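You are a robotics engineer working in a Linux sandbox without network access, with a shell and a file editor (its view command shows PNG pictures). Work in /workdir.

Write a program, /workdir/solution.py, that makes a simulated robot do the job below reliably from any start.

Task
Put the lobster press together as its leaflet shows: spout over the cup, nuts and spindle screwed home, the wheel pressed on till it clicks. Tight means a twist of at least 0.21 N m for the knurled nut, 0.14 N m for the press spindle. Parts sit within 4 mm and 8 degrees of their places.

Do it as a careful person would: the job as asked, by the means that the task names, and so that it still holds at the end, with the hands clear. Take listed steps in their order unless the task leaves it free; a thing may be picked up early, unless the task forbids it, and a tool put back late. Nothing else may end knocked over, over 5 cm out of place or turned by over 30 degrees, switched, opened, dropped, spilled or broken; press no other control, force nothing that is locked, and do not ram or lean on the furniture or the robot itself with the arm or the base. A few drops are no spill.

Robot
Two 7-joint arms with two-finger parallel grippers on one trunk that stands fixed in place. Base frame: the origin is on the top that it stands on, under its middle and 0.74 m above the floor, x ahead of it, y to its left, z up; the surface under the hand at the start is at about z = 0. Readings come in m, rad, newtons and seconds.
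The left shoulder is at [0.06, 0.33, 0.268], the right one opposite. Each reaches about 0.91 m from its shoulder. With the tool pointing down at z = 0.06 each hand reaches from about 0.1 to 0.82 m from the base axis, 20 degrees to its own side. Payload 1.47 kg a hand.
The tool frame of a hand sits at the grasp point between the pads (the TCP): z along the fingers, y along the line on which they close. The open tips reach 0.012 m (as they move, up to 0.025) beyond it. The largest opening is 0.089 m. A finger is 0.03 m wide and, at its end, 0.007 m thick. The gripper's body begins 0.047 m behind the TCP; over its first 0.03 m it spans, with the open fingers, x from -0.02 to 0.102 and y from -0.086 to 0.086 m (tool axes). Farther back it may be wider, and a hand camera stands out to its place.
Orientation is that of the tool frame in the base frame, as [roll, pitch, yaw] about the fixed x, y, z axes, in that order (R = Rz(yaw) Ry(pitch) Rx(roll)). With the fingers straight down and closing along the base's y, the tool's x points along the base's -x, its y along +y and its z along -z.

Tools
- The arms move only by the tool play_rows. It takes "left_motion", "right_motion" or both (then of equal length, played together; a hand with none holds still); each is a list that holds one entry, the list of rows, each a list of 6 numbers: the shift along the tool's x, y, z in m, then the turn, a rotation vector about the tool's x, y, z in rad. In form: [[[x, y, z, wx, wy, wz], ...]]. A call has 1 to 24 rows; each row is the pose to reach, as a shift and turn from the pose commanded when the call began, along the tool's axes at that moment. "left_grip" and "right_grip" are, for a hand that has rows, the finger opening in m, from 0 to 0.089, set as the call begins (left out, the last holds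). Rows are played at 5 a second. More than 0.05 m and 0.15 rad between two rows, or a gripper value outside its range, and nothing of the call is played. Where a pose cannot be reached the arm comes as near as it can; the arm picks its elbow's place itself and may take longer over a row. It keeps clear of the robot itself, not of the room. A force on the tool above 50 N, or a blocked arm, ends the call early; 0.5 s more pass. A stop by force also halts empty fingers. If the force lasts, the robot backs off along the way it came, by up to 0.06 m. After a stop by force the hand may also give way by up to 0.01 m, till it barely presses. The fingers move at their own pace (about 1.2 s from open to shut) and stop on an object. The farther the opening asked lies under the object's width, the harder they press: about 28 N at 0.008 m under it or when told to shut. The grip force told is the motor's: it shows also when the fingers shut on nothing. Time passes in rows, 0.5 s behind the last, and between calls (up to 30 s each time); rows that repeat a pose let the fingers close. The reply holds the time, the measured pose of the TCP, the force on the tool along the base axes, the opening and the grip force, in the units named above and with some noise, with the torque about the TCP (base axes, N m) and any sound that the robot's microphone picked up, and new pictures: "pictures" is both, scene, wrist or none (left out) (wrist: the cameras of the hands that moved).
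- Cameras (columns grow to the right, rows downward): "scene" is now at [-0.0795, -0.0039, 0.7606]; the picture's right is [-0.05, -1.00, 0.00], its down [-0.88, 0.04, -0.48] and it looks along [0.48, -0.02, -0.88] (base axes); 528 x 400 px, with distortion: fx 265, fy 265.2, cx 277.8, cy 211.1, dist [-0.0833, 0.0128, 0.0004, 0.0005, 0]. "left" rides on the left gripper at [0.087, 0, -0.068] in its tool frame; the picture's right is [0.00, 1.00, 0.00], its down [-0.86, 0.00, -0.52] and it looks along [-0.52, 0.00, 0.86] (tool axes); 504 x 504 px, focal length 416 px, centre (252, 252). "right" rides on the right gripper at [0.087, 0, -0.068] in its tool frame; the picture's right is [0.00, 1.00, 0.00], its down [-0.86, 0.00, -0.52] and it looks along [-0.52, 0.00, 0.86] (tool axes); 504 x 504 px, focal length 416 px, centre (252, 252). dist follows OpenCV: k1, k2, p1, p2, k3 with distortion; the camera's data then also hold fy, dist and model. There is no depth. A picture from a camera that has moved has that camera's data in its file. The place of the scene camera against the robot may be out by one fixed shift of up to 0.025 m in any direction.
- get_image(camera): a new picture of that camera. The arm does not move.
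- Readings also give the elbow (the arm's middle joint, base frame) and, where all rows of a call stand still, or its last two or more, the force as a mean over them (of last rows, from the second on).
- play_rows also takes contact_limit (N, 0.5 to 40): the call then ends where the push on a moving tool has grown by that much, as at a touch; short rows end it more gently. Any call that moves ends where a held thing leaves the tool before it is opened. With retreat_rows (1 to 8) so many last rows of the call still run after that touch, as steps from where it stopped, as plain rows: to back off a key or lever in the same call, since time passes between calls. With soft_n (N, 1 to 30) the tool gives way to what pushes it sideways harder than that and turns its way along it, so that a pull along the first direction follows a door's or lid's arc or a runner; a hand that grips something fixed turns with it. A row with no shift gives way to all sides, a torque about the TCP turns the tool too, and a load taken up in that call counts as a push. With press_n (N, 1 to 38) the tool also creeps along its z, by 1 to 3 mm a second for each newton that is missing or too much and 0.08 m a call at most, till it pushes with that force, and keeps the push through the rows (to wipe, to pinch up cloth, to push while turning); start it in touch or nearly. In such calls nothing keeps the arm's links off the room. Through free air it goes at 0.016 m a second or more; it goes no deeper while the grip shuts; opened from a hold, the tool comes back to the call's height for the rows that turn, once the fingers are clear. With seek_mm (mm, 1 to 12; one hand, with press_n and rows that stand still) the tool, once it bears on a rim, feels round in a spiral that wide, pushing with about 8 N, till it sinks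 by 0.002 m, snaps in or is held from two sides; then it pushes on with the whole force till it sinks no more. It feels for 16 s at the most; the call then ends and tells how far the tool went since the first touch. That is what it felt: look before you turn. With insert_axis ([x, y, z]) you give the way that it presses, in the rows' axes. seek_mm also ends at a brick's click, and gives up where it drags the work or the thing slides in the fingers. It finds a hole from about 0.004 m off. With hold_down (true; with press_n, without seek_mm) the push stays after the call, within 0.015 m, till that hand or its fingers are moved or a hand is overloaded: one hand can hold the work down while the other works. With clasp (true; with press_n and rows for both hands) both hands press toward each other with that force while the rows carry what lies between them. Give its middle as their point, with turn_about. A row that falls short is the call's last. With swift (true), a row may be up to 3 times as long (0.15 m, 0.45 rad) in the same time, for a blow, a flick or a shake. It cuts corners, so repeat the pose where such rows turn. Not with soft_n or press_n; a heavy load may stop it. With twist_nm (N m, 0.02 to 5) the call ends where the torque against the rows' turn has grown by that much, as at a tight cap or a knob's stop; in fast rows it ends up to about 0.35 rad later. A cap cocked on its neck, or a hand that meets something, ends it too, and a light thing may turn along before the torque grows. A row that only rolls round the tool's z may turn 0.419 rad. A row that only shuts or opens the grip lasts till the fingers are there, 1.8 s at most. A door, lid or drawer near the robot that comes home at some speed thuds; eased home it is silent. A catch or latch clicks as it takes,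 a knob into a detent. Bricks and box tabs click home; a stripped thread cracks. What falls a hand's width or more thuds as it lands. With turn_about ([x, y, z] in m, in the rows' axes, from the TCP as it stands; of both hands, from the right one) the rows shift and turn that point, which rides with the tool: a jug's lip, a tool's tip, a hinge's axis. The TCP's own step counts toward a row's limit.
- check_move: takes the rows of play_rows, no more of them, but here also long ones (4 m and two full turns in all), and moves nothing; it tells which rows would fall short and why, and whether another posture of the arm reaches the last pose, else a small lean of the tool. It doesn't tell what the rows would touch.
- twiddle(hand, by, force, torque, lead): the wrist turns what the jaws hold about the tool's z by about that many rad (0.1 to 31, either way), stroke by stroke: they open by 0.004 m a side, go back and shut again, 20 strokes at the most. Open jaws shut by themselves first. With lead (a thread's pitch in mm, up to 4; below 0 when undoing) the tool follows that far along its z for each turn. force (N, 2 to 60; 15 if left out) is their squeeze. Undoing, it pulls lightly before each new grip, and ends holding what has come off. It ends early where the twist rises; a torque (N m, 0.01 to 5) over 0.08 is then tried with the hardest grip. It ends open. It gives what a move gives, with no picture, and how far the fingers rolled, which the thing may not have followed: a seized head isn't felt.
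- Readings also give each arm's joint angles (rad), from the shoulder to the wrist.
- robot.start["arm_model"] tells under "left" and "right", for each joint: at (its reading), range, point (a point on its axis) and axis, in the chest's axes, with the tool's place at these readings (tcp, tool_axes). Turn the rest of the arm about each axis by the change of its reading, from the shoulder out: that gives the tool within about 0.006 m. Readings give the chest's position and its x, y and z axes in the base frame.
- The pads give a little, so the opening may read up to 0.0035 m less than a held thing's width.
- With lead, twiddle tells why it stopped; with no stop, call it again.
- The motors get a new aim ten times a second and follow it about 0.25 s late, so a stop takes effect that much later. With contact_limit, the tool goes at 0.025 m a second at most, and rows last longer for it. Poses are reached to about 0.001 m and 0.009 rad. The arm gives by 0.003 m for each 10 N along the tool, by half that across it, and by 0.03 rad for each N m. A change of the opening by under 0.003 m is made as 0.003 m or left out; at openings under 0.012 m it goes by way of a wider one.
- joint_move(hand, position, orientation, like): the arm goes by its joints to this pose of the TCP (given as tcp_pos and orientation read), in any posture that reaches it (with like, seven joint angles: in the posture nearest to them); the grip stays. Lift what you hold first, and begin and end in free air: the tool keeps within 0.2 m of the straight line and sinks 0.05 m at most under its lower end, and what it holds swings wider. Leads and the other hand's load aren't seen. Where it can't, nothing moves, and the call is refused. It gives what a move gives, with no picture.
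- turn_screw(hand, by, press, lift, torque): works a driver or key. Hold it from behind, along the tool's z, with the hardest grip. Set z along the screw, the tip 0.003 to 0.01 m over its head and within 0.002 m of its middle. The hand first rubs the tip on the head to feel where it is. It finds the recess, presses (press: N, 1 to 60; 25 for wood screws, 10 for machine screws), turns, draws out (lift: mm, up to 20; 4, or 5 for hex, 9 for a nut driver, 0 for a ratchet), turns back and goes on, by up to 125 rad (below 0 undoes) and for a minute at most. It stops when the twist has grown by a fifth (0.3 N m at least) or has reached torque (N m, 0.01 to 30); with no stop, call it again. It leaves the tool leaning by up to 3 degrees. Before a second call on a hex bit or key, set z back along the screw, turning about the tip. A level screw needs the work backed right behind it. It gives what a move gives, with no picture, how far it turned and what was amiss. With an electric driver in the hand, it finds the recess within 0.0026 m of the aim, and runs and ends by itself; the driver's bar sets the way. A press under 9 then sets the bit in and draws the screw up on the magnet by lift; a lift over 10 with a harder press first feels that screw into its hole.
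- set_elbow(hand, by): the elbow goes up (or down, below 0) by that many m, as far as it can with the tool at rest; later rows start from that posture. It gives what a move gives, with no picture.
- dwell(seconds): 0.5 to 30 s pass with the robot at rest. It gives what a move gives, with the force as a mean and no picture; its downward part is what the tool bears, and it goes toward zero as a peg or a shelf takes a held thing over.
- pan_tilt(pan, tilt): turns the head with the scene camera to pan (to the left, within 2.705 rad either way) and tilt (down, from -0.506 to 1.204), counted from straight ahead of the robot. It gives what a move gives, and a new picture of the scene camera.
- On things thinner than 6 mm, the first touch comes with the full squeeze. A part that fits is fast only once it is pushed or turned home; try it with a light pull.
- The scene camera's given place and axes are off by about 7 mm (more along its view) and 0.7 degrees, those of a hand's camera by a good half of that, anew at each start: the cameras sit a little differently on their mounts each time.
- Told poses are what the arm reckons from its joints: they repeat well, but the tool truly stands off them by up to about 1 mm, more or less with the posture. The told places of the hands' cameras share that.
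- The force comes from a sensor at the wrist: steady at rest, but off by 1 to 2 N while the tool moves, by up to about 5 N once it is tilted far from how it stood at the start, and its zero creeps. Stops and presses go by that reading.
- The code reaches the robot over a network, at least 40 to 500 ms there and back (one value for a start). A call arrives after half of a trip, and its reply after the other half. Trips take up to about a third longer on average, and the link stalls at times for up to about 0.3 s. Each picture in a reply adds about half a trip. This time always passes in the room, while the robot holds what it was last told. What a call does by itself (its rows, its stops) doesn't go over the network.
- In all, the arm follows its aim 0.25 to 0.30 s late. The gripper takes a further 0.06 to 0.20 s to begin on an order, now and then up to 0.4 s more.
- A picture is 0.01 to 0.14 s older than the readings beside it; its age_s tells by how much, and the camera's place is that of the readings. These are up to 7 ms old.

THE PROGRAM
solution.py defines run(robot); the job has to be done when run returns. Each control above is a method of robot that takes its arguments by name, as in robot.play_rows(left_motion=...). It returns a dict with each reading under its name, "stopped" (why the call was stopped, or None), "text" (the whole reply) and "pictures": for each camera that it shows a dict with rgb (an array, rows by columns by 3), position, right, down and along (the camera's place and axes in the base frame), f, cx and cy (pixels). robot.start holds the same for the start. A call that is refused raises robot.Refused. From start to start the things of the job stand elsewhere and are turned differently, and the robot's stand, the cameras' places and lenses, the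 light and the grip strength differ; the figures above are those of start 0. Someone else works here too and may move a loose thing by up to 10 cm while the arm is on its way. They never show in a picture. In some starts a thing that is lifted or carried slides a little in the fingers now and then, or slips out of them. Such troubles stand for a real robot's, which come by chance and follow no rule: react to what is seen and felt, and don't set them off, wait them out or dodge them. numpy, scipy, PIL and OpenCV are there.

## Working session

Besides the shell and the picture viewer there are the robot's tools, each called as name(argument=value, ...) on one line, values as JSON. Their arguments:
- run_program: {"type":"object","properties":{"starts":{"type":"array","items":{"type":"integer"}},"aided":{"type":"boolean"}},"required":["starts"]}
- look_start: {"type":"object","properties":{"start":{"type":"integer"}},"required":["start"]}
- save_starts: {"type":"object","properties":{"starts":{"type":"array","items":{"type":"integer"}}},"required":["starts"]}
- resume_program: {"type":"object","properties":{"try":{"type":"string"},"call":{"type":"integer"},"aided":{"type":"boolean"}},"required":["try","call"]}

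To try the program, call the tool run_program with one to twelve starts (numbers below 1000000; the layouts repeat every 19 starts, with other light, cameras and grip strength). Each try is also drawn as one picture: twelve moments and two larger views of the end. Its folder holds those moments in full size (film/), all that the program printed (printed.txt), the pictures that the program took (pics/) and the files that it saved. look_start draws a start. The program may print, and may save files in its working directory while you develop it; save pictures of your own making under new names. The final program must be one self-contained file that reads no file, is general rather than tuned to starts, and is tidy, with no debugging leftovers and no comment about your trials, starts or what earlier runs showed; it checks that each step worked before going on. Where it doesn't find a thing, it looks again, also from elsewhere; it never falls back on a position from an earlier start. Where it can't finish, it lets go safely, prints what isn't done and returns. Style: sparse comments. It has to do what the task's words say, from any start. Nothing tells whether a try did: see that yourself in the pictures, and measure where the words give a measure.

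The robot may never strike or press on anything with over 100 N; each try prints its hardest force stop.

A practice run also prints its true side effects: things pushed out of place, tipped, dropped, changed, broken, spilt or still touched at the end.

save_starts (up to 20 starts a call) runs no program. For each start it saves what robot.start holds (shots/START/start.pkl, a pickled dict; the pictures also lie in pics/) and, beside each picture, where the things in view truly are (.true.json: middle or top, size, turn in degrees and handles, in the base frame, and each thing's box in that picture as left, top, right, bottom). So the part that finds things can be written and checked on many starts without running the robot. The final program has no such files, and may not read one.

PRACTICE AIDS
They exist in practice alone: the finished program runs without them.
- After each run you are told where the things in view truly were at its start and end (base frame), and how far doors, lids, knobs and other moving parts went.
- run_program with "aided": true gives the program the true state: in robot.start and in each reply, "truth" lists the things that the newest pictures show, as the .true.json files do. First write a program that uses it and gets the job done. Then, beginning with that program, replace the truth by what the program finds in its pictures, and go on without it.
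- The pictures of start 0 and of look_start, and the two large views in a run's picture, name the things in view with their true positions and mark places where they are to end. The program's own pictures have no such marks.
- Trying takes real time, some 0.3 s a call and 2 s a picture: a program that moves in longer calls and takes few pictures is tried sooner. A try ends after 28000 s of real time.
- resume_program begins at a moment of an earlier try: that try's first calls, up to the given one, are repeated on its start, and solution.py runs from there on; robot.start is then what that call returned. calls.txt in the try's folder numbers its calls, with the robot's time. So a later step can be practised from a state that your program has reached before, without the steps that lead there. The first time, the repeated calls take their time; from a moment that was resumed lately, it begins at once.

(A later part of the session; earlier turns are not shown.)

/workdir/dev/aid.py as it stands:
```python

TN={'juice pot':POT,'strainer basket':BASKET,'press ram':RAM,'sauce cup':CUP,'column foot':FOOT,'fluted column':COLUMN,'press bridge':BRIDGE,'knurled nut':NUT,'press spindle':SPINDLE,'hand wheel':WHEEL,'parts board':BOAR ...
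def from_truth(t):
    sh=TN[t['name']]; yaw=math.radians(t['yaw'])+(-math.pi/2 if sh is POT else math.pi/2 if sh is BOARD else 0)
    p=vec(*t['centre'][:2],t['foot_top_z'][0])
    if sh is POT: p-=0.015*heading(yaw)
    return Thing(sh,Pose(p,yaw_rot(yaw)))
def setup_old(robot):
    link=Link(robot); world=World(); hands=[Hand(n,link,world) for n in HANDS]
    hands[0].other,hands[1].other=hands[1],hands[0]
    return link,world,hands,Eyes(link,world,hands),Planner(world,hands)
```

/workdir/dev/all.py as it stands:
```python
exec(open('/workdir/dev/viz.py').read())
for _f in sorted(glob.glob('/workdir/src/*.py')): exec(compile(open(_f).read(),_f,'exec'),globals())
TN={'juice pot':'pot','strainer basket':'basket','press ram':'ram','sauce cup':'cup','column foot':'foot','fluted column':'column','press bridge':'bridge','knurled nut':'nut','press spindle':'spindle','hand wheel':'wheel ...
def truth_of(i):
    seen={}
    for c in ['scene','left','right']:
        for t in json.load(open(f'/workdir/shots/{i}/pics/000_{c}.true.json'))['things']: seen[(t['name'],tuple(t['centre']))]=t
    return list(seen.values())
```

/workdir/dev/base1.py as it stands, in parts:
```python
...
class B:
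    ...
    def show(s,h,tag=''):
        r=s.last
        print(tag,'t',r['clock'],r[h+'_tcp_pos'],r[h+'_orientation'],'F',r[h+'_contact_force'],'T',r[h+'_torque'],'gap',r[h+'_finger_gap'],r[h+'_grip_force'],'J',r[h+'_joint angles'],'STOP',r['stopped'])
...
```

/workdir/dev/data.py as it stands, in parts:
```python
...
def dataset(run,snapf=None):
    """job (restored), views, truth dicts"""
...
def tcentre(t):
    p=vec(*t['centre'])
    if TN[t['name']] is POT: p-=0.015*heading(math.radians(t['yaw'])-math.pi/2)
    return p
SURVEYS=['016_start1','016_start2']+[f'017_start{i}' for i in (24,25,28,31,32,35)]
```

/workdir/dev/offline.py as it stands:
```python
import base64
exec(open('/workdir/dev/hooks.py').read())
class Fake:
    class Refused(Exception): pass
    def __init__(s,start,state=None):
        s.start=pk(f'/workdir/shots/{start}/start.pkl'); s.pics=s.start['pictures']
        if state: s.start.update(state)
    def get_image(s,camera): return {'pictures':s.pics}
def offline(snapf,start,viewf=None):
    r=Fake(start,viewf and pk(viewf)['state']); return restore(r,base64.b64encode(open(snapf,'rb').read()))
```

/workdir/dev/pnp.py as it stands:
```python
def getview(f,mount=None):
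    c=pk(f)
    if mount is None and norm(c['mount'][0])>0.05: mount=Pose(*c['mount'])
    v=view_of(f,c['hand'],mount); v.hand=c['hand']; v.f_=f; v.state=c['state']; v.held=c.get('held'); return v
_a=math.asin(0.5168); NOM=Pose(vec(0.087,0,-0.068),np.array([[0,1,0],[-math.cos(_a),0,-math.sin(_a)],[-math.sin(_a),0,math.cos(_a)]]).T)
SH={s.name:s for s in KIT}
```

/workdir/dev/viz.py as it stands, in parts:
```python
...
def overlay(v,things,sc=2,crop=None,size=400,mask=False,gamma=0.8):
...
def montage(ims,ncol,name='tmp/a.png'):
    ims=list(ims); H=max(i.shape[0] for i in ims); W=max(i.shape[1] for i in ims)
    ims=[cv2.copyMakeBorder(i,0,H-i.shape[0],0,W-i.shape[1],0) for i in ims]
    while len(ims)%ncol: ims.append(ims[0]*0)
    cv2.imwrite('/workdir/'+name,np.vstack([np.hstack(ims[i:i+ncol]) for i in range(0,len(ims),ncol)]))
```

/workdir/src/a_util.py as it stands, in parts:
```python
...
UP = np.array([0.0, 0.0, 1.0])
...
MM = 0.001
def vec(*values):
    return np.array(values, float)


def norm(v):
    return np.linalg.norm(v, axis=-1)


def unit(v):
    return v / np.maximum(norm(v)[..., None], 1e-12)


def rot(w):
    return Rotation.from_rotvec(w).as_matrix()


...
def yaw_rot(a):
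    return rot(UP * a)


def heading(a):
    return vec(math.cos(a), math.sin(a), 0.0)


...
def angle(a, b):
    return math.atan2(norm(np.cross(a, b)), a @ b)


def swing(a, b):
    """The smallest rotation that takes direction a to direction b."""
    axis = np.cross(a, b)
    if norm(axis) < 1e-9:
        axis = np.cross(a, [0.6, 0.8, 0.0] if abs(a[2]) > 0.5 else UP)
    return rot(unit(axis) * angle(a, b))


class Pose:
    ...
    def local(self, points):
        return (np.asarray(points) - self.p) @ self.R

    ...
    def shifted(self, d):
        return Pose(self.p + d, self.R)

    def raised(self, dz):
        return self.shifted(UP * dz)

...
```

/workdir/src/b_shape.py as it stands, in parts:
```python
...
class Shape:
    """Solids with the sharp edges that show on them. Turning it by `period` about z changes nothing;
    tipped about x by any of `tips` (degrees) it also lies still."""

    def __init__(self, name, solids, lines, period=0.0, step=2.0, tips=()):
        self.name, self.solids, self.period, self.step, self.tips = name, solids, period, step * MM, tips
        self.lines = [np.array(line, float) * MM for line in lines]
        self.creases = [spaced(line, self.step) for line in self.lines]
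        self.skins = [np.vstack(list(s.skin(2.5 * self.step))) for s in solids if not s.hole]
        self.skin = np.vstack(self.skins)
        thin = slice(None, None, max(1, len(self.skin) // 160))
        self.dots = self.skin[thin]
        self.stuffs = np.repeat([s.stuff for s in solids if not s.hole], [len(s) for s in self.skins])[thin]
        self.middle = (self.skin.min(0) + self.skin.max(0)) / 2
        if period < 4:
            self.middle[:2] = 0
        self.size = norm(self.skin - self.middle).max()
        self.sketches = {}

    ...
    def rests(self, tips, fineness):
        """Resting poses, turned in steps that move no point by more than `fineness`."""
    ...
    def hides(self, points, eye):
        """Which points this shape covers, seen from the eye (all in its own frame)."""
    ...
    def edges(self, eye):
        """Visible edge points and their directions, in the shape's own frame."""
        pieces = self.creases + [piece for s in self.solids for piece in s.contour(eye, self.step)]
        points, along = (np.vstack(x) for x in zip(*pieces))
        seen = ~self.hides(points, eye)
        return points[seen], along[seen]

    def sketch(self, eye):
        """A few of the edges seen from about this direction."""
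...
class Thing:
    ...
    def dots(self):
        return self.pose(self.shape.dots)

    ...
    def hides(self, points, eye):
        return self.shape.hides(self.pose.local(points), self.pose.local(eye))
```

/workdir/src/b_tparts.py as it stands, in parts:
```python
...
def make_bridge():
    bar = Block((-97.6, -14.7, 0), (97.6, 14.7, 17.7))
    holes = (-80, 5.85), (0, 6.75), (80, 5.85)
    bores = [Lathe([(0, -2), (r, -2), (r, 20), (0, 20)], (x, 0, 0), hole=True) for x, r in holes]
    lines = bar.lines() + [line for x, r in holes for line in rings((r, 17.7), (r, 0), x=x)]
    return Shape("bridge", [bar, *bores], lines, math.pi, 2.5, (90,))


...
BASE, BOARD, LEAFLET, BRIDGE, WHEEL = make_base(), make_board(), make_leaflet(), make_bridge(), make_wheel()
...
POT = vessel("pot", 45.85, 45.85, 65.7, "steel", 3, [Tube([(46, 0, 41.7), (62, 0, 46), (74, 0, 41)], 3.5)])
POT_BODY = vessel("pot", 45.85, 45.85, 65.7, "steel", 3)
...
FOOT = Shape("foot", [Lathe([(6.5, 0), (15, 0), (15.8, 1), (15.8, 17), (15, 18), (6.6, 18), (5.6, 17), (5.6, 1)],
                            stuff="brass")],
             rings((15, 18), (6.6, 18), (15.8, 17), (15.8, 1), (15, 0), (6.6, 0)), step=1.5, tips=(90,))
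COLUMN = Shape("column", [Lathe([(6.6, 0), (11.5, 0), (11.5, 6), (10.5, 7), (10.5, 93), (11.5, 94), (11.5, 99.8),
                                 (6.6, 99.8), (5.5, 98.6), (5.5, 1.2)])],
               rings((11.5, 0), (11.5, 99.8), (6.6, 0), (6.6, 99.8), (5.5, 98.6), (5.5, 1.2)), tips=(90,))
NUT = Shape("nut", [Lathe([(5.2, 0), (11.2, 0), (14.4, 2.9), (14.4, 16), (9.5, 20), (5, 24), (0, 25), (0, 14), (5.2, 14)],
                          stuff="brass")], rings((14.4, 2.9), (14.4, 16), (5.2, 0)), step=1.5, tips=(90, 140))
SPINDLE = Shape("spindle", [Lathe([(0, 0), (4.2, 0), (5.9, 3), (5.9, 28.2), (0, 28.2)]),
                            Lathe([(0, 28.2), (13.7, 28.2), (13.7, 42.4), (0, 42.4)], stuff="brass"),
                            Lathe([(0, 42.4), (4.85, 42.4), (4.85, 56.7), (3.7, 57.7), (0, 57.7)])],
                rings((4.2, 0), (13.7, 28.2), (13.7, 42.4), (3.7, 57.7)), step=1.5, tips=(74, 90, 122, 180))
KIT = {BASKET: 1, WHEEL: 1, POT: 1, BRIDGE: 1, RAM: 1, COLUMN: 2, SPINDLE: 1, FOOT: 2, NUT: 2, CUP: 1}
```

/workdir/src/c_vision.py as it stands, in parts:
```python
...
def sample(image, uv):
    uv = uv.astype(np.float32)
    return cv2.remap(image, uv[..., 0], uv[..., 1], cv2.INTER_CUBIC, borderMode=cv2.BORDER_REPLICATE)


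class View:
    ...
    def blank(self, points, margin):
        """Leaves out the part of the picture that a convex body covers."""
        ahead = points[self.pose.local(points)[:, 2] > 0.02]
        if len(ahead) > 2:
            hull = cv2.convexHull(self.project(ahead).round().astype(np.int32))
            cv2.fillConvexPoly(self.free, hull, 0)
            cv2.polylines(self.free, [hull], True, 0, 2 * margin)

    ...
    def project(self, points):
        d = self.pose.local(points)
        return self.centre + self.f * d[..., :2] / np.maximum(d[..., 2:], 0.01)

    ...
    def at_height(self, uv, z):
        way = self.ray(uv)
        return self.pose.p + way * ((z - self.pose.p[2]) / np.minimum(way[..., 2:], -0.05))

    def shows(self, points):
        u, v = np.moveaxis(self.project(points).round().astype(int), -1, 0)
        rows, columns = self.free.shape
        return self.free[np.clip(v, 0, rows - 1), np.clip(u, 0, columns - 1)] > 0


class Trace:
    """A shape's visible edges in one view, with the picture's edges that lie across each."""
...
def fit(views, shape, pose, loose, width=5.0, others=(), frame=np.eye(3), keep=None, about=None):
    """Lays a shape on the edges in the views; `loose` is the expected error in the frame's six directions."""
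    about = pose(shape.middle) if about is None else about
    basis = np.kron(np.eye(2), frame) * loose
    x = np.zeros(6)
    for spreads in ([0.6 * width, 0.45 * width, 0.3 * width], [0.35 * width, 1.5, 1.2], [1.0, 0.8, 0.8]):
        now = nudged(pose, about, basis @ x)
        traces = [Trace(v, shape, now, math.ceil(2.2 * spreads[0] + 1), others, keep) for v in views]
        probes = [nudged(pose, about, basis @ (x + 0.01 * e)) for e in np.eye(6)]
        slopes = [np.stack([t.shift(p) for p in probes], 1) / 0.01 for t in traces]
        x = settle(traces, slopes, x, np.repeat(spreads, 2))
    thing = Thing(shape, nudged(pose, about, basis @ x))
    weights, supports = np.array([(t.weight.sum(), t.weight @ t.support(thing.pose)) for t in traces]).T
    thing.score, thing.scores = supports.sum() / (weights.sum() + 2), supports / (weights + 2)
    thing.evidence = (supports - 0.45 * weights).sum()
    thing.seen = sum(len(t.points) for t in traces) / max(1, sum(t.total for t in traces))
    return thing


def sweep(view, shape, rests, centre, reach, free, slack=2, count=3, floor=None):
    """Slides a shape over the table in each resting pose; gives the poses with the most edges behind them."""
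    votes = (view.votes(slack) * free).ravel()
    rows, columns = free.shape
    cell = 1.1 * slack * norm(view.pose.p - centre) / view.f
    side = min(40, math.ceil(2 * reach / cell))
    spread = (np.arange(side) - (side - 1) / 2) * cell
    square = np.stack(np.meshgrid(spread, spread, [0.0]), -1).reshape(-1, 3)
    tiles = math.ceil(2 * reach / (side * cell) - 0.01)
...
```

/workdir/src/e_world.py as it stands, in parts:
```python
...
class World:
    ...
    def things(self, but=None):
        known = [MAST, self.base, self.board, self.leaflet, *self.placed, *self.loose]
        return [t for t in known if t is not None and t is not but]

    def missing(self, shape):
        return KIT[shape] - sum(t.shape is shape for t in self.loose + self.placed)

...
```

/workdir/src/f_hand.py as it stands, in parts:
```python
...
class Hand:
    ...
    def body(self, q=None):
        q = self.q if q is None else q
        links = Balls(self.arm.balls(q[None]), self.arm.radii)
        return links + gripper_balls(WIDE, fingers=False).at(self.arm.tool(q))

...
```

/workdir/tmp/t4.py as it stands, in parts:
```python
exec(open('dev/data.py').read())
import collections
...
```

```bash
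cd /workdir && grep -E "^==|missing|BAD|tilt [0-9]+/[1-9]|tilt [1-9][0-9]*/" tmp/o1 | cut -c1-150
```

```text
== 016_start2
     ok  v4 wheel   0.59 [0.59] par 0.00 ov 1.7 tilt 13/14 [-1.8  3.5  2.9]  yaw -120.7
     ok  v4 bridge  0.74 [0.74] par 0.00 ov 3.7 tilt 5/3 [1.  6.4 5.4]  yaw 179.1
     BAD v4 bridge  0.56 [0.56] par 0.00 ov 3.6 tilt 6/3 [-12.1  -1.    4.1] press bridge yaw 176.6
     BAD v4 nut     0.61 [0.61] par 0.00 ov 0.5 tilt 87/14 [-19.5 -15.4   5.7] hand wheel 
     BAD v4 cup     0.58 [0.58] par 0.00 ov 1.9 tilt 8/14 [25.5 -3.8 -3.5] hand wheel 
     ok  v6 bridge  0.74 [0.74] par 0.00 ov 3.8 tilt 5/3 [1.  6.5 5.4]  yaw 179.1
     BAD v6 bridge  0.56 [0.56] par 0.00 ov 2.6 tilt 5/3 [-18.  -3.   5.] press bridge yaw 178.1
     BAD v7 bridge  0.62 [0.62] par 0.00 ov 9.0 tilt 26/0 [ -71.9 -181.5   32.8] strainer basket yaw 94.3
     BAD v7 bridge  0.64 [0.64] par 0.00 ov 9.3 tilt 26/0 [ -47.8 -181.8   33.1] strainer basket yaw 94.3
     BAD v7 bridge  0.56 [0.56] par 0.00 ov 6.5 tilt 26/0 [-128.6 -181.2   32.4] strainer basket yaw 95.8
TAKE ok  v8 wheel   0.67 [0.67 0.65] par 1.33 ov -0.4 tilt 12/14 [ 0.1 -0.2 -0.2]  yaw -119.2
TAKE ok  v8 bridge  0.78 [0.87 0.62] par 1.30 ov -0.8 tilt 2/3 [-0.1  0.4 -0.4]  yaw -179.9
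     BAD v8 bridge  0.62 [0.62] par 0.00 ov 5.5 tilt 1/3 [23.4  9.2  4.4] press bridge yaw -179.1
missing [] 30.457712909999998
== 017_start25
     ok  v3 bridge  0.86 [0.86] par 0.00 ov 3.6 tilt 7/5 [1.2 7.2 5.3]  yaw 0.4
     ok  v6 bridge  0.86 [0.86] par 0.00 ov 3.7 tilt 7/5 [1.2 7.4 5.4]  yaw 0.4
     ok  v6 bridge  0.73 [0.73] par 0.00 ov 4.5 tilt 8/5 [-4.8 -6.   2.7]  yaw -0.3
TAKE ok  v8 bridge  0.72 [0.65 0.83] par 0.38 ov -0.3 tilt 7/5 [-1.  -0.  -0.7]  yaw 0.4
missing [] 29.937317806000003
== 017_start31
     ok  v4 wheel   0.67 [0.67] par 0.00 ov 2.0 tilt 13/13 [-1.2  5.6  2.5]  yaw -61.2
     BAD v4 bridge  0.56 [0.59 0.53] par 0.44 ov 0.9 tilt 0/0 [ -0.3 -19.4   0. ] press bridge yaw -179.9
     BAD v4 nut     0.60 [0.6] par 0.00 ov -3.4 tilt 70/13 [-22.  -15.6  -0.1] hand wheel 
     BAD v7 bridge  0.68 [0.68] par 0.00 ov 6.9 tilt 27/0 [  -4.8 -270.1   40.5] press ram yaw 96.7
     BAD v7 bridge  0.64 [0.64] par 0.00 ov 6.7 tilt 27/0 [ -44.7 -270.6   40.9] press ram yaw 96.2
     BAD v7 bridge  0.60 [0.6] par 0.00 ov 7.2 tilt 26/0 [ -69.3 -270.4   40.7] press ram yaw 95.4
TAKE ok  v8 wheel   0.74 [0.74 0.74] par 0.50 ov -1.3 tilt 13/13 [ 0.8  0.  -1.4]  yaw -60.6
     BAD v8 bridge  0.51 [0.52 0.5 ] par 0.00 ov 7.8 tilt 10/0 [ 1.3 80.8  0.6] press bridge yaw -180.0
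missing [] 36.797619609
== 017_start35
     BAD v1 bridge  0.57 [0.49 0.5  0.64 0.63] par 0.67 ov 9.1 tilt 29/0 [-17.2  80.    6.6] knurled nut yaw -23.2
     BAD v3 bridge  0.57 [0.49 0.5  0.64 0.63] par 0.67 ov 9.2 tilt 29/0 [-17.4  80.    6.6] knurled nut yaw -23.1
     ok  v4 bridge  0.78 [0.78] par 0.00 ov 3.7 tilt 3/3 [1.4 7.2 5.3]  yaw -2.8
     BAD v4 bridge  0.62 [0.62] par 0.00 ov 1.9 tilt 3/3 [25.7  8.1  5.6] press bridge yaw -4.3
     BAD v4 bridge  0.60 [0.6] par 0.00 ov 1.9 tilt 3/3 [44.1  8.4  5.4] press bridge yaw -4.1
     BAD v7 bridge  0.69 [0.69] par 0.00 ov 6.6 tilt 30/0 [  50.6 -217.    32.5] strainer basket yaw 56.1
     BAD v7 bridge  0.74 [0.74] par 0.00 ov 7.2 tilt 30/0 [  78.4 -217.4   33. ] strainer basket yaw 56.2
     BAD v7 bridge  0.56 [0.56] par 0.00 ov 6.3 tilt 30/0 [ -63.2 -216.7   32.2] strainer basket yaw 55.9
TAKE ok  v9 bridge  0.69 [0.67 0.71] par 0.65 ov 1.9 tilt 6/3 [-0.4  1.8  1.3]  yaw -0.2
missing [] 41.55278889400002
```

```bash
cd /workdir && python - <<'E'
s=open('src/c_vision.py').read()
i=s.index('def sweep(')
s=s[:i].rstrip()+'''


def scan(view, votes, pose, edges, shifts):
    """For each shift of the posed edges, how much the votes speak for them."""
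    points, along = edges
    _, rows, columns = votes.shape
    tangent = view.project(pose(points + 1e-3 * along)) - view.project(pose(points))
    weight = np.minimum(norm(tangent) / (norm(tangent).max() * 0.7), 1).astype(np.float32)
    layer = np.round(np.arctan2(tangent[:, 0], -tangent[:, 1]) * 8 / math.pi).astype(np.int32) % 8
    x, y, z = (shifts @ view.pose.R).astype(np.float32).T[:, :, None] + view.pose.local(pose(points)).astype(np.float32).T[:, None]
    scale = view.f / np.maximum(z, 0.01)
    u = np.clip(x * scale + float(view.centre[0] + 0.5), 0, columns - 1).astype(np.int32)
    v = np.clip(y * scale + float(view.centre[1] + 0.5), 0, rows - 1).astype(np.int32)
    return votes.ravel()[(layer * rows + v) * columns + u] @ weight / weight.sum()


def sweep(view, shape, rests, centre, reach, free, slack=2, count=3, floor=None):
    """Slides a shape over the bench in each resting pose; gives the poses with the most edges behind them."""
    votes = view.votes(slack) * free
    cell = 1.1 * slack * norm(view.pose.p - centre) / view.f
    side = min(40, math.ceil(2 * reach / cell))
    spread = (np.arange(side) - (side - 1) / 2) * cell
    square = np.stack(np.meshgrid(spread, spread, [0.0]), -1).reshape(-1, 3)
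    tiles = math.ceil(2 * reach / (side * cell) - 0.01)
    found = []
    for i in np.ndindex(tiles, tiles):
        middle = centre * [1, 1, 0] + vec(*(np.array(i) - (tiles - 1) / 2), 0) * side * cell
        tile = square + UP * (floor(middle + square)[:, None] if floor else 0)
        tile = tile[~np.isnan(tile[:, 2])]
        if not view.shows(middle + tile + rests[0](shape.middle)).any():
            continue
        for rest in rests:
            pose = rest.shifted(middle)
            score = scan(view, votes, pose, shape.sketch(pose.local(view.pose.p)), tile)
            for _ in range(2):
                best = score.argmax()
                found.append((float(score[best]), pose, tile[best]))
                score[norm(tile - tile[best]) < 0.015] = -1
    kept = []
    for score, pose, shift in sorted(found, key=lambda f: -f[0]):
        thing = Thing(shape, pose.shifted(shift), score)
        if all(norm(thing.middle - k.middle) > 0.015 for k in kept):
            kept.append(thing)
        if len(kept) == count:
            break
    return kept
'''
s=s.replace('''    thing.evidence = (supports - 0.45 * weights).sum()
''','''    thing.evidence = (supports - 0.45 * weights).sum()
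    if shape.telltale:
        marks = np.concatenate([t.support(thing.pose)[shape.telltale(t.points)] for t in traces])
        thing.score = min(thing.score, 0.15 + marks.sum() / (len(marks) + 2))
''')
open('src/c_vision.py','w').write(s)
s=open('src/b_shape.py').read()
s=s.replace('''tips=()):
        self.name, self.solids, self.period, self.step, self.tips = name, solids, period, step * MM, tips
''','''tips=(), telltale=None):
        self.name, self.solids, self.period, self.step = name, solids, period, step * MM
        self.tips, self.telltale = tips, telltale
''').replace('''it also lies still."""''','''it also lies still. `telltale` picks the edges that must show."""''')
open('src/b_shape.py','w').write(s)
s=open('src/b_tparts.py').read()
s=s.replace("math.pi, 2.5, (90,))","math.pi, 2.5, (90,), lambda points: np.abs(points[:, 1]) < 0.014)")
open('src/b_tparts.py','w').write(s)
E
cat > src/f_spot.py <<'E'


# ---------------------------------------------------------------- telling parts in pictures

LYING_STILL = vec(0.004, 0.004, 0.0007, 0.002, 0.002, 0.05)
PROPPED = vec(0.004, 0.004, 0.004, 0.15, 0.15, 0.08)
SMALL_BRASS = (FOOT, NUT, SPINDLE)


def coloured_right(view, thing):
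    seen = view.shows(thing.dots) & ~thing.hides(thing.dots, view.pose.p)
    stuffs = thing.shape.stuffs
    stuff = next(s for s in ("brass", "copper", "wood", "steel") if s in stuffs)
    u, v = view.project(thing.dots[seen & (stuffs == stuff)]).round().astype(int).T
    if len(u) < 3:
        return False
    yellow, red = view.yellow[v, u], view.red[v, u]
    brass, copper = np.mean(yellow - red > 0.2), np.mean((red > 0.33) & (red > 0.7 * yellow))
    return {"brass": brass > 0.25, "copper": copper > 0.3, "wood": np.mean(yellow > 0.15) > 0.5,
            "steel": brass < 0.4 and copper < 0.5}[stuff]


def parallax(views, point):
    ways = [point - view.pose.p for view in views]
    return max((angle(a, b) for a in ways for b in ways), default=0.0)


def convincing(thing):
    return thing.score > (0.52 if thing.shape in (COLUMN, WHEEL) else 0.58)


class Spotter:
    """Finds the missing parts in the pictures that it is given. One seen from a single side is only a suspect."""

    def __init__(self, world):
        self.world, self.views, self.suspects = world, [], []

    def unexplained(self, view):
        """The pixels that no known thing accounts for."""
        lens = copy.copy(view)
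        lens.free = view.free.copy()
        for thing in self.world.things():
            if thing.shape in (BASE, BOARD):
                points = thing.pose(thing.shape.edges(thing.pose.local(view.pose.p))[0])
                for u, v in view.project(points[view.shows(points)]).round().astype(int).tolist():
                    cv2.circle(lens.free, (u, v), 3, 0, -1)
            else:
                for skin in thing.shape.skins:
                    lens.blank(thing.pose(skin), 2)
        return lens.free

    def witnesses(self, thing):
        """The views that show the thing best."""
        rated = []
        for view in self.views:
            seen, distance = view.shows(thing.dots), norm(thing.middle - view.pose.p)
            if seen.mean() > 0.3 and distance < 0.7:
                for cover in [view.robot, *self.world.things()]:
                    seen[seen] = ~cover.hides(thing.dots[seen], view.pose.p)
                if seen.mean() > (0.3 if thing.shape is BOARD else 0.5):
                    rated.append((seen.mean() / distance, view))
        views = []
        for _, view in sorted(rated, key=lambda r: -r[0]):
            if all(parallax([view, other], thing.middle) > 0.08 for other in views):
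                views.append(view)
        return views[:4]

    def overlap(self, thing, but=None):
        """How deep the thing reaches into the bench or into anything known."""
        near = [t for t in self.world.things(but) if norm(t.middle - thing.middle) < t.shape.size + thing.shape.size]
        twins = [0.01 for t in near if t.shape in KIT and norm(t.middle - thing.middle) < 0.02]
        return max([-thing.dots[:, 2].min(), *(-t.distance(thing.dots).min() for t in near), *twins])

    def with_spout(self, views, body):
        turned = [body.pose @ Pose(R=yaw_rot(a)) for a in np.arange(0, math.tau, 0.07)]
        traces = ([Trace(v, POT, pose, 2, keep=lambda p: p[:, 0] > 0.048) for v in views] for pose in turned)
        support = [sum(t.weight @ (t.support(pose) - 0.3) for t in some) for some, pose in zip(traces, turned)]
        return Thing(POT, turned[np.argmax(support)])

    def laid_flat(self, thing):
        """The resting pose that is nearest to the thing's."""
        shape, pose = thing.shape, thing.pose
        tip = min((0, *shape.tips), key=lambda t: abs(math.radians(t) - thing.tilt))
        aside = unit(pose.axis * [1, 1, 0] + 1e-9)
        R = swing(pose.axis, math.cos(math.radians(tip)) * UP + math.sin(math.radians(tip)) * aside) @ pose.R
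        pose = Pose(thing.middle - R @ shape.middle, R)
        floor = 0.0 if shape is BOARD else np.nan_to_num(self.world.floor(thing.middle[None]))[0]
        return pose.raised(floor - pose(shape.skin)[:, 2].min())

    def refine(self, views, thing, width, but=None):
        """The best pose near the given one: lying flat or, if that tells clearly more, propped on something."""
        covers, shape = self.world.things(but), thing.shape
        flat = fit(views, shape, self.laid_flat(thing), LYING_STILL, width, covers)
        level = np.ptp(np.nan_to_num(self.world.floor(flat.dots))) < 0.001
        alone = all(t.distance(flat.dots + 0.006 * UP).min() > 0.002 for t in covers)
        if shape is BOARD or level and alone and flat.score > 0.64:
            return flat
        starts = [flat.pose, thing.pose]
        if shape.size < 0.04:
            starts += [flat.pose.turned(rot(0.45 * heading(a)), flat.middle).raised(0.004) for a in np.arange(6) * 1.05]
        propped = [fit(views, shape, pose, PROPPED, width, covers) for pose in starts]
        propped = max(propped, key=lambda t: t.evidence - 5000 * max(0, self.overlap(t, but) - 0.002))
        return propped if propped.score > flat.score + 0.05 or self.overlap(flat, but) > 0.002 else flat

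    def hunches(self, view, shape, tips, centre, reach, free, count):
        """Poses that one view speaks for."""
        model = POT_BODY if shape is POT else shape
        slack = 3 if shape in (BRIDGE, BOARD) or len(tips) > 1 and shape not in SMALL_BRASS else 2
        pixel = norm(centre - view.pose.p) / view.f
        brass = cv2.blur(((view.yellow - view.red > 0.2) * free).astype(np.float32), (int(0.03 / pixel),) * 2)

        def floor(points):
            height = self.world.floor(points) * (shape is not BOARD)
            if shape in SMALL_BRASS:
                share = sample(brass, view.project(points + UP * (np.nan_to_num(height)[:, None] + 0.02))[None])[0]
                height[share < 0.1] = np.nan
            return height

        for hunch in sweep(view, model, model.rests(tips, 3 * slack * pixel), centre, reach, free, slack, count, floor):
            if hunch.score > 0.17 and coloured_right(view, hunch) and self.overlap(hunch) < 0.009:
                loose = PROPPED if shape in (WHEEL, BRIDGE) else LYING_STILL
                found = fit([view], model, hunch.pose, loose, 4, [view.robot, *self.world.things()])
                if found.score > 0.45 and found.seen > 0.4:
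                    yield Thing(shape, found.pose, found.score)

    def identify(self, view, hunch, free):
        """The best of all the readings of what lies there, judged in every view that shows it."""
        views, covers = self.witnesses(hunch) or [view], self.world.things()
        rivals = [hunch]
        if hunch.shape is POT:
            rivals = [self.with_spout(views, fit(views, POT_BODY, hunch.pose, LYING_STILL, 7, covers))]
        for shape in SMALL_BRASS if hunch.shape in SMALL_BRASS else ():
            place = view.at_height(view.project(hunch.middle), 0.02)
            for tip in (0, *shape.tips):
                rivals += self.hunches(view, shape, [tip], place, 0.025, free, 1)
        found = sorted((fit(views, r.shape, self.laid_flat(r), LYING_STILL, 7, covers) for r in rivals), key=lambda t: -t.evidence)
        best = max((self.refine(views, t, 6) for t in found[:3]), key=lambda t: t.evidence)
        best.backers = [v for v, score in zip(views, best.scores) if score > 0.5]
        return best

    def wanted(self, shape):
        return self.world.board is None if shape is BOARD else self.world.missing(shape) > 0

    def study(self, view, upset=()):
        """Looks for everything that is missing; the `upset` shapes also lying down or upside down."""
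        centre = view.at_height(view.centre - [0, 30], 0)
        for shape in filter(self.wanted, (BOARD, *KIT)):
            free, tried = self.unexplained(view), []
            tips = (0, *shape.tips) if shape in SMALL_BRASS or shape in upset else (0,)
            for hunch in self.hunches(view, shape, tips, centre, 0.3, free, 4):
                if not self.wanted(shape) or self.overlap(hunch) > 0.009 or any(norm(hunch.middle - p) < 0.025 for p in tried):
                    continue
                found = self.identify(view, hunch, free)
                if not convincing(found) or self.overlap(found) > 0.005 or not self.wanted(found.shape):
                    continue
                tried.append(found.middle)
                self.suspects = [s for s in self.suspects if s.shape is not found.shape or norm(s.middle - found.middle) > 0.03]
                if parallax(found.backers, found.middle) < 0.22:
                    self.suspects.append(found)
                elif shape is BOARD:
                    self.world.board = found
                else:
                    self.world.loose.append(found)
        self.suspects = [s for s in self.suspects if self.wanted(s.shape) and self.overlap(s) < 0.005]
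E
cat > tmp/t6.py <<'E'
exec(open('dev/data.py').read())
def report(f,truth):
    m=f.middle if f.shape is not POT else f.pose((0,0,.033))
    near=min(truth,key=lambda t:norm(tcentre(t)-m)+((TN[t['name']] is BOARD)!=(f.shape is BOARD))); d=tcentre(near)-m
    ok=TN[near['name']] is f.shape and norm(d)<0.004 and abs(math.degrees(f.tilt)-near['tilt'])<4
    return f"{f.shape.name} {f.score:.2f}"+('' if ok else f" BAD tilt {math.degrees(f.tilt):.0f}/{near['tilt']} {(d*1000).round(1)} {near['name']}")
for run in SURVEYS[int(sys.argv[1])::2]:
    job,views,truth=dataset(run); w=job.world; sp=Spotter(w); t0=time.process_time(); print('==',run)
    sp.views=views[:6]
    for k,v in enumerate(views):
        if k>=6: sp.views.append(v)
        sp.study(v)
        if k==5: print('   after cal: suspects',[report(s,truth) for s in sp.suspects],'missing',[s.name for s in KIT if w.missing(s)])
    print('  ',[report(t,truth) for t in [w.board]+w.loose])
    print('   missing',[s.name for s in KIT if w.missing(s)],[report(s,truth) for s in sp.suspects],time.process_time()-t0)
E
(python tmp/t6.py 0 > tmp/o0 2>&1 & python tmp/t6.py 1 > tmp/o1 2>&1; wait); cat tmp/o0 tmp/o1
```

```text
== 016_start1
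   after cal: suspects ['bridge 0.74', 'nut 0.76', 'basket 0.72', 'pot 0.67'] missing ['basket', 'wheel', 'pot', 'bridge', 'spindle', 'nut']
   ['board 0.74', 'ram 0.69', 'column 0.70', 'foot 0.77', 'foot 0.81', 'nut 0.76', 'cup 0.78', 'column 0.57', 'basket 0.78', 'pot 0.67', 'bridge 0.76', 'spindle 0.60', 'nut 0.71', 'wheel 0.79']
   missing [] [] 38.511202712999996
== 017_start24
   after cal: suspects ['basket 0.78', 'column 0.60', 'bridge 0.83', 'nut 0.75'] missing ['basket', 'wheel', 'bridge', 'column', 'foot', 'nut']
   ['board 0.65', 'pot 0.64', 'ram 0.61', 'column 0.58', 'spindle 0.80', 'foot 0.75', 'nut 0.67', 'cup 0.68', 'basket 0.76', 'column 0.68', 'nut 0.76', 'bridge 0.84', 'foot 0.85', 'wheel 0.80']
   missing [] [] 36.954129188
== 017_start28
   after cal: suspects ['bridge 0.72', 'column 0.58'] missing ['wheel', 'bridge', 'column', 'spindle']
   ['board 0.65', 'pot 0.67', 'column 0.66', 'nut 0.78', 'foot 0.76', 'nut 0.77', 'cup 0.72', 'basket 0.71', 'ram 0.71', 'foot 0.78', 'column 0.60', 'bridge 0.77 BAD tilt 6/0 [0.9 0.8 1. ] press bridge', 'spindle 0.77', 'wheel 0.83']
   missing [] [] 29.175446002
== 017_start32
   after cal: suspects ['basket 0.80', 'foot 0.77', 'wheel 0.61'] missing ['basket', 'wheel', 'bridge', 'foot']
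   ['board 0.76', 'pot 0.67', 'column 0.67', 'spindle 0.79', 'nut 0.85', 'cup 0.74', 'ram 0.74', 'foot 0.81', 'nut 0.83', 'column 0.65', 'wheel 0.61', 'basket 0.82', 'bridge 0.77', 'foot 0.80']
   missing [] [] 32.727895574
== 016_start2
   after cal: suspects ['wheel 0.59 BAD tilt 13/14 [-1.8  3.5  2.9] hand wheel', 'nut 0.58 BAD tilt 90/14 [-19.6 -15.3   5.7] hand wheel', 'bridge 0.74 BAD tilt 5/3 [1.  6.5 5.4] press bridge'] missing ['basket', 'wheel', 'bridge', 'nut', 'cup']
   ['board 0.77', 'pot 0.73', 'ram 0.77', 'column 0.76', 'nut 0.74', 'foot 0.82', 'foot 0.80', 'spindle 0.82', 'column 0.68', 'basket 0.72', 'wheel 0.67', 'bridge 0.74', 'nut 0.76', 'cup 0.79']
   missing [] [] 35.938540698
== 017_start25
   after cal: suspects ['basket 0.76', 'wheel 0.65', 'bridge 0.86 BAD tilt 7/5 [1.2 7.4 5.4] press bridge'] missing ['basket', 'wheel', 'bridge', 'nut']
   ['board 0.74', 'pot 0.62', 'column 0.72', 'column 0.64', 'spindle 0.79', 'foot 0.75', 'ram 0.79', 'foot 0.81', 'nut 0.86', 'cup 0.78', 'basket 0.78', 'wheel 0.66', 'bridge 0.73', 'nut 0.83']
   missing [] [] 30.213340463999998
== 017_start31
   after cal: suspects ['nut 0.87', 'wheel 0.67 BAD tilt 13/13 [-1.2  5.6  2.5] hand wheel', 'foot 0.76', 'foot 0.70 BAD tilt 16/0 [2.9 2.5 2.1] knurled nut', 'basket 0.82', 'ram 0.82'] missing ['basket', 'wheel', 'ram', 'foot', 'nut']
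   ['board 0.63', 'pot 0.68', 'column 0.66', 'spindle 0.75', 'nut 0.69', 'cup 0.69', 'bridge 0.71', 'column 0.68', 'basket 0.75', 'ram 0.72', 'wheel 0.74', 'foot 0.72', 'nut 0.85', 'foot 0.77']
   missing [] [] 24.624717675
== 017_start35
   after cal: suspects ['basket 0.81', 'bridge 0.78 BAD tilt 3/3 [1.4 7.3 5.3] press bridge', 'column 0.54'] missing ['basket', 'bridge', 'column', 'foot']
   ['board 0.73', 'pot 0.72', 'ram 0.75', 'nut 0.81', 'nut 0.79', 'foot 0.82', 'spindle 0.71', 'cup 0.68 BAD tilt 1/0 [ 1.9 -2.   4. ] sauce cup', 'wheel 0.82', 'column 0.59', 'basket 0.75', 'column 0.72', 'bridge 0.69', 'foot 0.83']
   missing [] [] 35.622552001
```

```bash
cd /workdir && cat > tmp/t7.py <<'E'
exec(open('dev/data.py').read())
ims=[]
for run,names in (('016_start1',['spindle','nut']),('017_start28',['bridge']),('017_start35',['cup'])):
    job,views,truth=dataset(run); w=job.world; sp=Spotter(w)
    sp.views=views[:6]
    for k,v in enumerate(views):
        if k>=6: sp.views.append(v)
        sp.study(v)
    for t in w.loose:
        if t.shape.name in names and (t.shape is not NUT or t.tilt>0.1):
            print(t.shape.name,t.tilt,t.scores,t.middle)
            for v in t.backers[:3]: ims+= [overlay(v,[],crop=t,size=300),overlay(v,[t],crop=t,size=300)]
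montage(ims,6)
E
python tmp/t7.py
```

```text
nut 0.5429312459725583 [0.82068497 0.69576759 0.66400946 0.74137036] [ 0.32853856 -0.03643463  0.01718893]
spindle 1.2914889733477428 [0.57184107 0.61018848] [ 0.53024441 -0.26632272  0.01285062]
bridge 0.0969115944472172 [0.81982659 0.74198838 0.65330525] [ 0.18507068 -0.18577825  0.01604284]
cup 0.015626852799665834 [0.62379534 0.72800246] [0.07412418 0.11295436 0.01196584]
```

View /workdir/tmp/a.png

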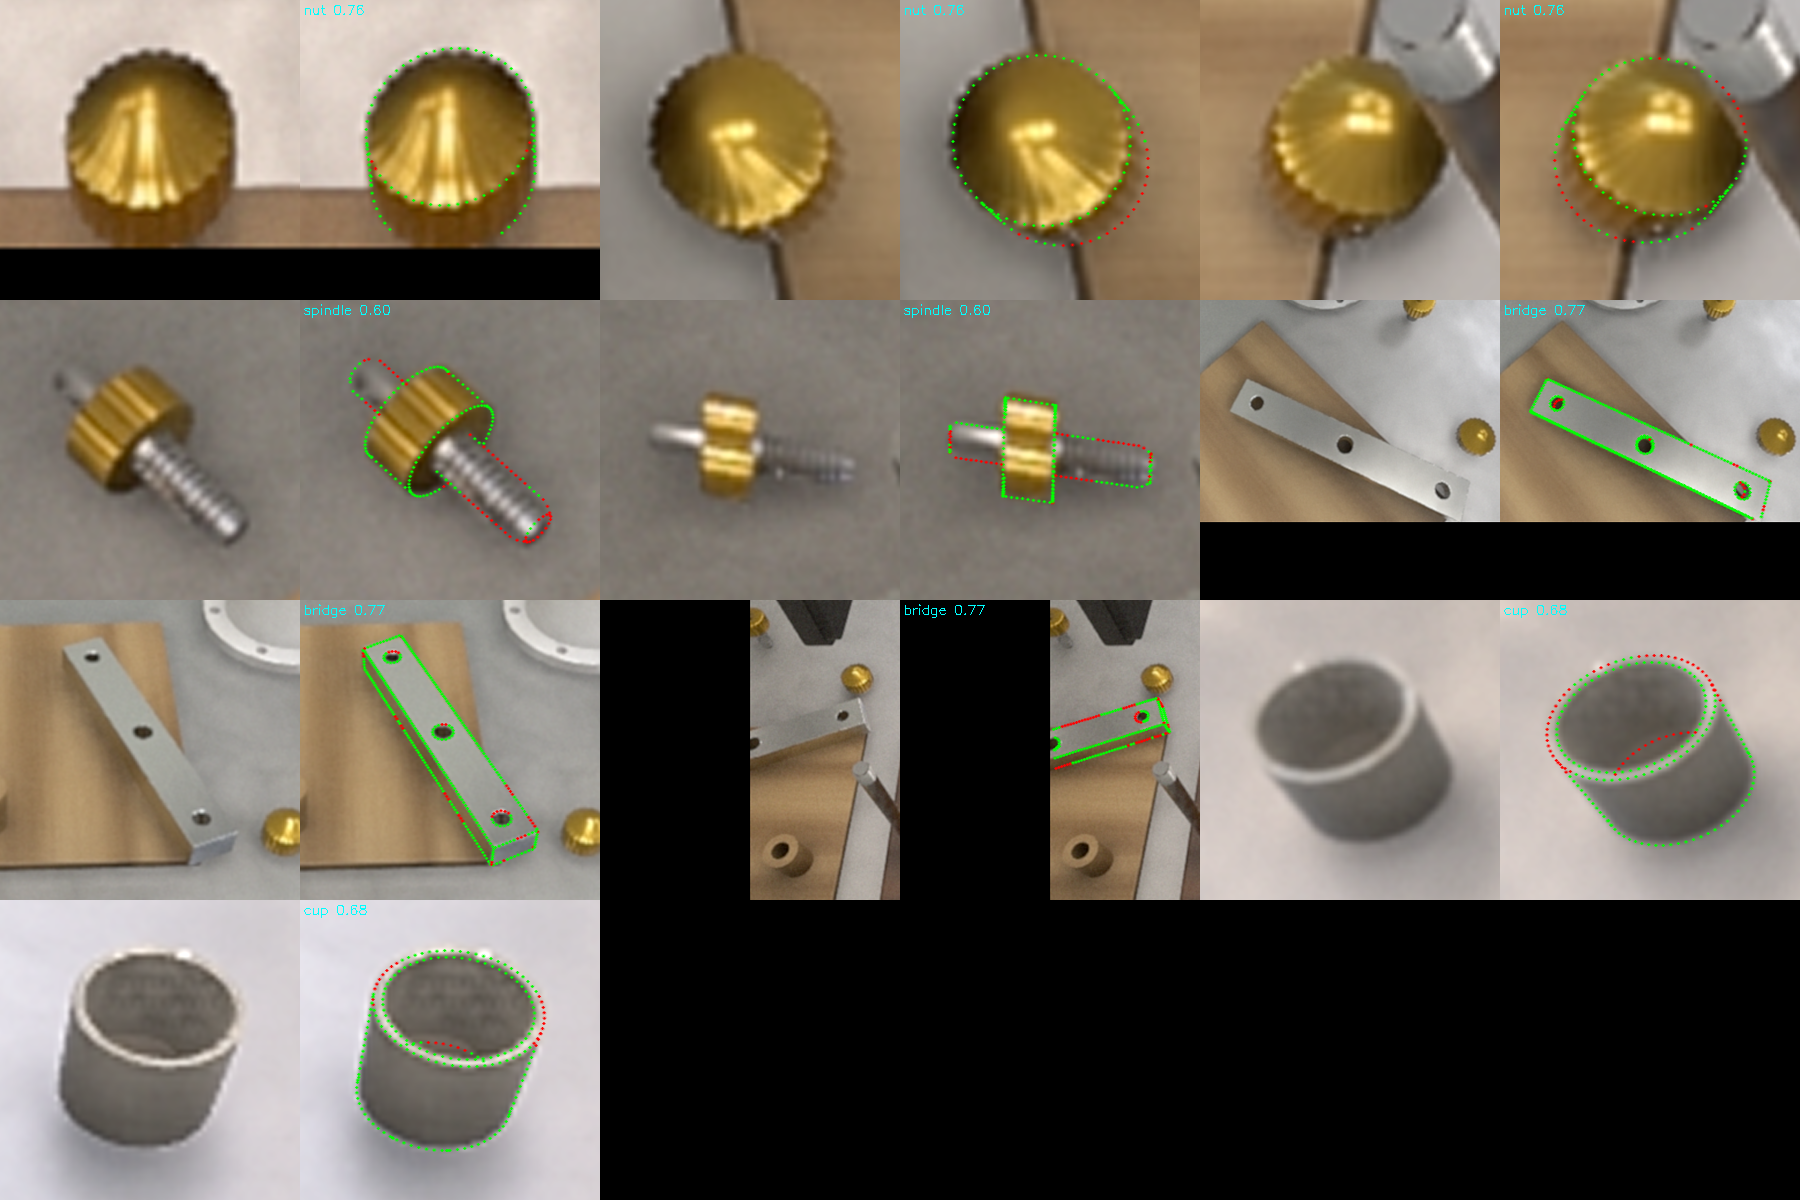

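```bash
cd /workdir && cat runs/013_start0/printed.txt | cut -c1-260 | head -40; grep -n twiddle runs/013_start0/calls.txt | head -20; tail -1 runs/012_start0/calls.txt; ls runs/012_start0/s*.pkl | tail -3
```

```text
  call 1 twiddle t 573.5 the twist at the wrist rose to the torque asked for
    twiddle 0.3 # 1 t 573.5 [0.3, -0.5, -1.9] [-7.0, 10.0, -2496.0] F [-0.1, -0.4, 0.3] T [0.04, 0.01, 0.01] gap 0.0425 ['fingers rolled: 0.017', 'strokes: 2', 'stopped: the twist at the wrist rose to the torque asked for']
      truth [([0.386, 0.134, 0.168], 171.0, 0)]
  call 3 twiddle t 586.6 the twist at the wrist rose to the torque asked for
    twiddle 0.36 # 3 t 586.6 [0.3, -0.6, -2.1] [-6.0, 9.0, -2592.0] F [-0.1, -0.4, 0.3] T [0.07, 0.02, 0.01] gap 0.0425 ['fingers rolled: 0.017', 'strokes: 2', 'stopped: the twist at the wrist rose to the torque asked for']
      truth [([0.386, 0.134, 0.168], 168.0, 0)]
== nut right cost 0.5411 lean 0 # 6
   fit [0.447, 0.4193, -0.0945] 0.7797
   fit [0.062, 0.0704, 0.0013] 0.7421
   inhand [-0.055, -0.0237, -0.3618] [0.0349, -0.3394, -0.0049] 0.5438 5
   inhand [-0.2257, -0.0229, -0.4165] [-0.344, -14.1213, -0.4617] 0.5306 5
    above # 21 t 617.6 [0.1, 0.5, 16.5] [1.0, 5.0, -8.0] F [-0.2, -0.8, -0.8] T [0.12, -0.03, 0.0] gap 0.0285 []
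  call 22 play_rows t 620.3 stopped in row 9 (right hand): the force on the tool changed by as much as was asked; the commanded pose now lies on the row's line, as far along as the tool go
    down # 22 t 620.3 [0.1, -0.0, 9.1] [1.0, 5.0, -8.0] F [-0.1, -2.0, 0.7] T [0.1, 0.01, -0.01] gap 0.0285 ["stopped in row 9 (right hand): the force on the tool changed by as much as was asked; the commanded pose now lies on the row's line, as far along as t
      truth [([0.386, 0.134, 0.168], 168.0, 0), ([0.386, -0.026, 0.178], 42.0, 0)]
    own 5.16 3.047 # 24 t 624.4 [-0.1, 0.2, 8.6] [1.0, 4.0, -1502.0] F [-0.1, -1.3, 0.0] T [0.16, 0.0, -0.03] gap 0.0281 ["right hand out of reach, approached as far as the arm can: row 6 (row 6: the arm would meet the robot's body; short by 0.0 m and 0.227 ra
      truth [([0.386, 0.134, 0.168], 168.0, 0), ([0.386, -0.026, 0.177], -42.0, 0)]
    back # 26 t 626.3 [-0.1, 0.4, 8.5] [-0.0, 5.0, -1500.0] F [0.0, -0.9, 0.0] T [0.13, 0.0, -0.01] gap 0.0377 []
    regrip # 27 t 627.7 [-0.1, 0.4, 8.5] [1.0, 4.0, -1502.0] F [0.0, -0.8, 0.1] T [0.16, -0.01, -0.02] gap 0.0281 []
    own 5.90 3.047 # 28 t 628.7 [-0.0, 0.4, 8.5] [-1.0, 3.0, -1502.0] F [0.0, -0.6, 0.0] T [0.12, 0.0, -0.03] gap 0.0281 ["right hand out of reach, approached as far as the arm can: row 1 (row 1: the arm would meet the robot's body; short by 0.0 m and 0.297 ra
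      truth [([0.386, 0.134, 0.168], 168.0, 0), ([0.386, -0.026, 0.177], -42.0, 0)]
    back # 30 t 630.8 [-0.1, 0.3, 8.4] [1.0, 4.0, -1502.0] F [0.0, -0.9, -0.1] T [0.14, 0.0, -0.01] gap 0.0377 []
    regrip # 31 t 632.4 [-0.0, 0.4, 8.4] [-1.0, 3.0, -1502.0] F [0.0, -0.7, 0.2] T [0.13, -0.01, -0.01] gap 0.0281 []
    own 5.90 3.047 # 32 t 633.4 [-0.0, 0.4, 8.4] [-1.0, 3.0, -1502.0] F [0.0, -0.8, 0.2] T [0.14, 0.0, -0.03] gap 0.0281 ["right hand out of reach, approached as far as the arm can: row 1 (row 1: the arm would meet the robot's body; short by 0.0 m and 0.297 ra
      truth [([0.386, 0.134, 0.168], 168.0, 0), ([0.386, -0.026, 0.177], -42.0, 0)]
    back # 34 t 635.3 [-0.0, 0.3, 8.4] [-1.0, 3.0, -1504.0] F [-0.1, -1.0, 0.0] T [0.15, -0.01, -0.01] gap 0.0377 []
    regrip # 35 t 636.9 [-0.0, 0.4, 8.4] [-3.0, 4.0, -1504.0] F [0.2, -0.8, 0.1] T [0.15, 0.01, -0.01] gap 0.0281 []
    own 5.90 3.049 # 36 t 637.9 [-0.0, 0.4, 8.3] [-3.0, 4.0, -1504.0] F [-0.2, -0.7, 0.1] T [0.14, -0.01, -0.03] gap 0.0281 ["right hand out of reach, approached as far as the arm can: row 1 (row 1: the arm would meet the robot's body; short by 0.0 m and 0.297
      truth [([0.386, 0.134, 0.168], 168.0, 0), ([0.386, -0.026, 0.177], -42.0, 0)]
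    back # 38 t 639.6 [-0.0, 0.4, 8.3] [-3.0, 4.0, -1504.0] F [-0.1, -0.9, 0.0] T [0.15, -0.01, 0.0] gap 0.0377 []
    regrip # 39 t 641.0 [0.1, 0.5, 9.3] [-3.0, 4.0, -1504.0] F [0.1, -0.7, 0.2] T [0.13, -0.03, -0.04] gap 0.0281 []
    own 5.90 3.051 # 40 t 642.0 [0.1, 0.5, 9.3] [-3.0, 4.0, -1506.0] F [0.2, -0.5, 0.4] T [0.11, 0.0, -0.04] gap 0.0281 ["right hand out of reach, approached as far as the arm can: row 1 (row 1: the arm would meet the robot's body; short by 0.0 m and 0.297 rad
      truth [([0.386, 0.134, 0.168], 168.0, 0), ([0.386, -0.026, 0.177], -42.0, 0)]
    back # 42 t 643.9 [0.2, 0.1, 8.4] [-3.0, 4.0, -1506.0] F [-0.1, -0.7, 0.0] T [0.1, -0.03, -0.02] gap 0.0377 []
    regrip # 43 t 645.5 [0.3, 0.1, 9.4] [-3.0, 4.0, -1506.0] F [0.2, -0.7, 0.4] T [0.14, 0.01, -0.03] gap 0.0281 []
    own 5.90 3.051 # 44 t 646.5 [0.3, 0.1, 9.4] [-3.0, 4.0, -1506.0] F [0.1, -0.7, 0.5] T [0.13, -0.01, -0.04] gap 0.0281 ["right hand out of reach, approached as far as the arm can: row 1 (row 1: the arm would meet the robot's body; short by 0.0 m and 0.297 r
      truth [([0.386, 0.134, 0.168], 168.0, 0), ([0.386, -0.026, 0.177], -42.0, 0)]
    back # 46 t 648.3 [0.3, 0.2, 8.1] [-3.0, 4.0, -1497.0] F [0.0, -1.0, -0.1] T [0.16, 0.0, -0.02] gap 0.0377 []
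    regrip # 47 t 649.9 [0.3, 0.3, 8.1] [-3.0, 4.0, -1497.0] F [0.0, -0.8, 0.1] T [0.15, 0.0, -0.03] gap 0.0281 []
    own 5.89 3.044 # 48 t 650.9 [0.3, 0.3, 8.1] [-3.0, 4.0, -1497.0] F [0.0, -0.7, 0.1] T [0.13, -0.01, -0.04] gap 0.0281 ["right hand out of reach, approached as far as the arm can: row 1 (row 1: the arm would meet the robot's body; short by 0.0 m and 0.297 r
216:216 470.5 s twiddle
218:218 536.1 s twiddle
220:220 559.8 s twiddle
224:224 573.5 s twiddle
226:226 586.6 s twiddle
283:283 688.4 s twiddle
285:285 705.9 s twiddle
287:287 730.1 s twiddle
307:307 822.3 s twiddle
309:309 886.1 s twiddle
311:311 925.6 s twiddle
221 560.1 s get_image
runs/012_start0/s200.pkl
runs/012_start0/s214.pkl
runs/012_start0/s215.pkl
```

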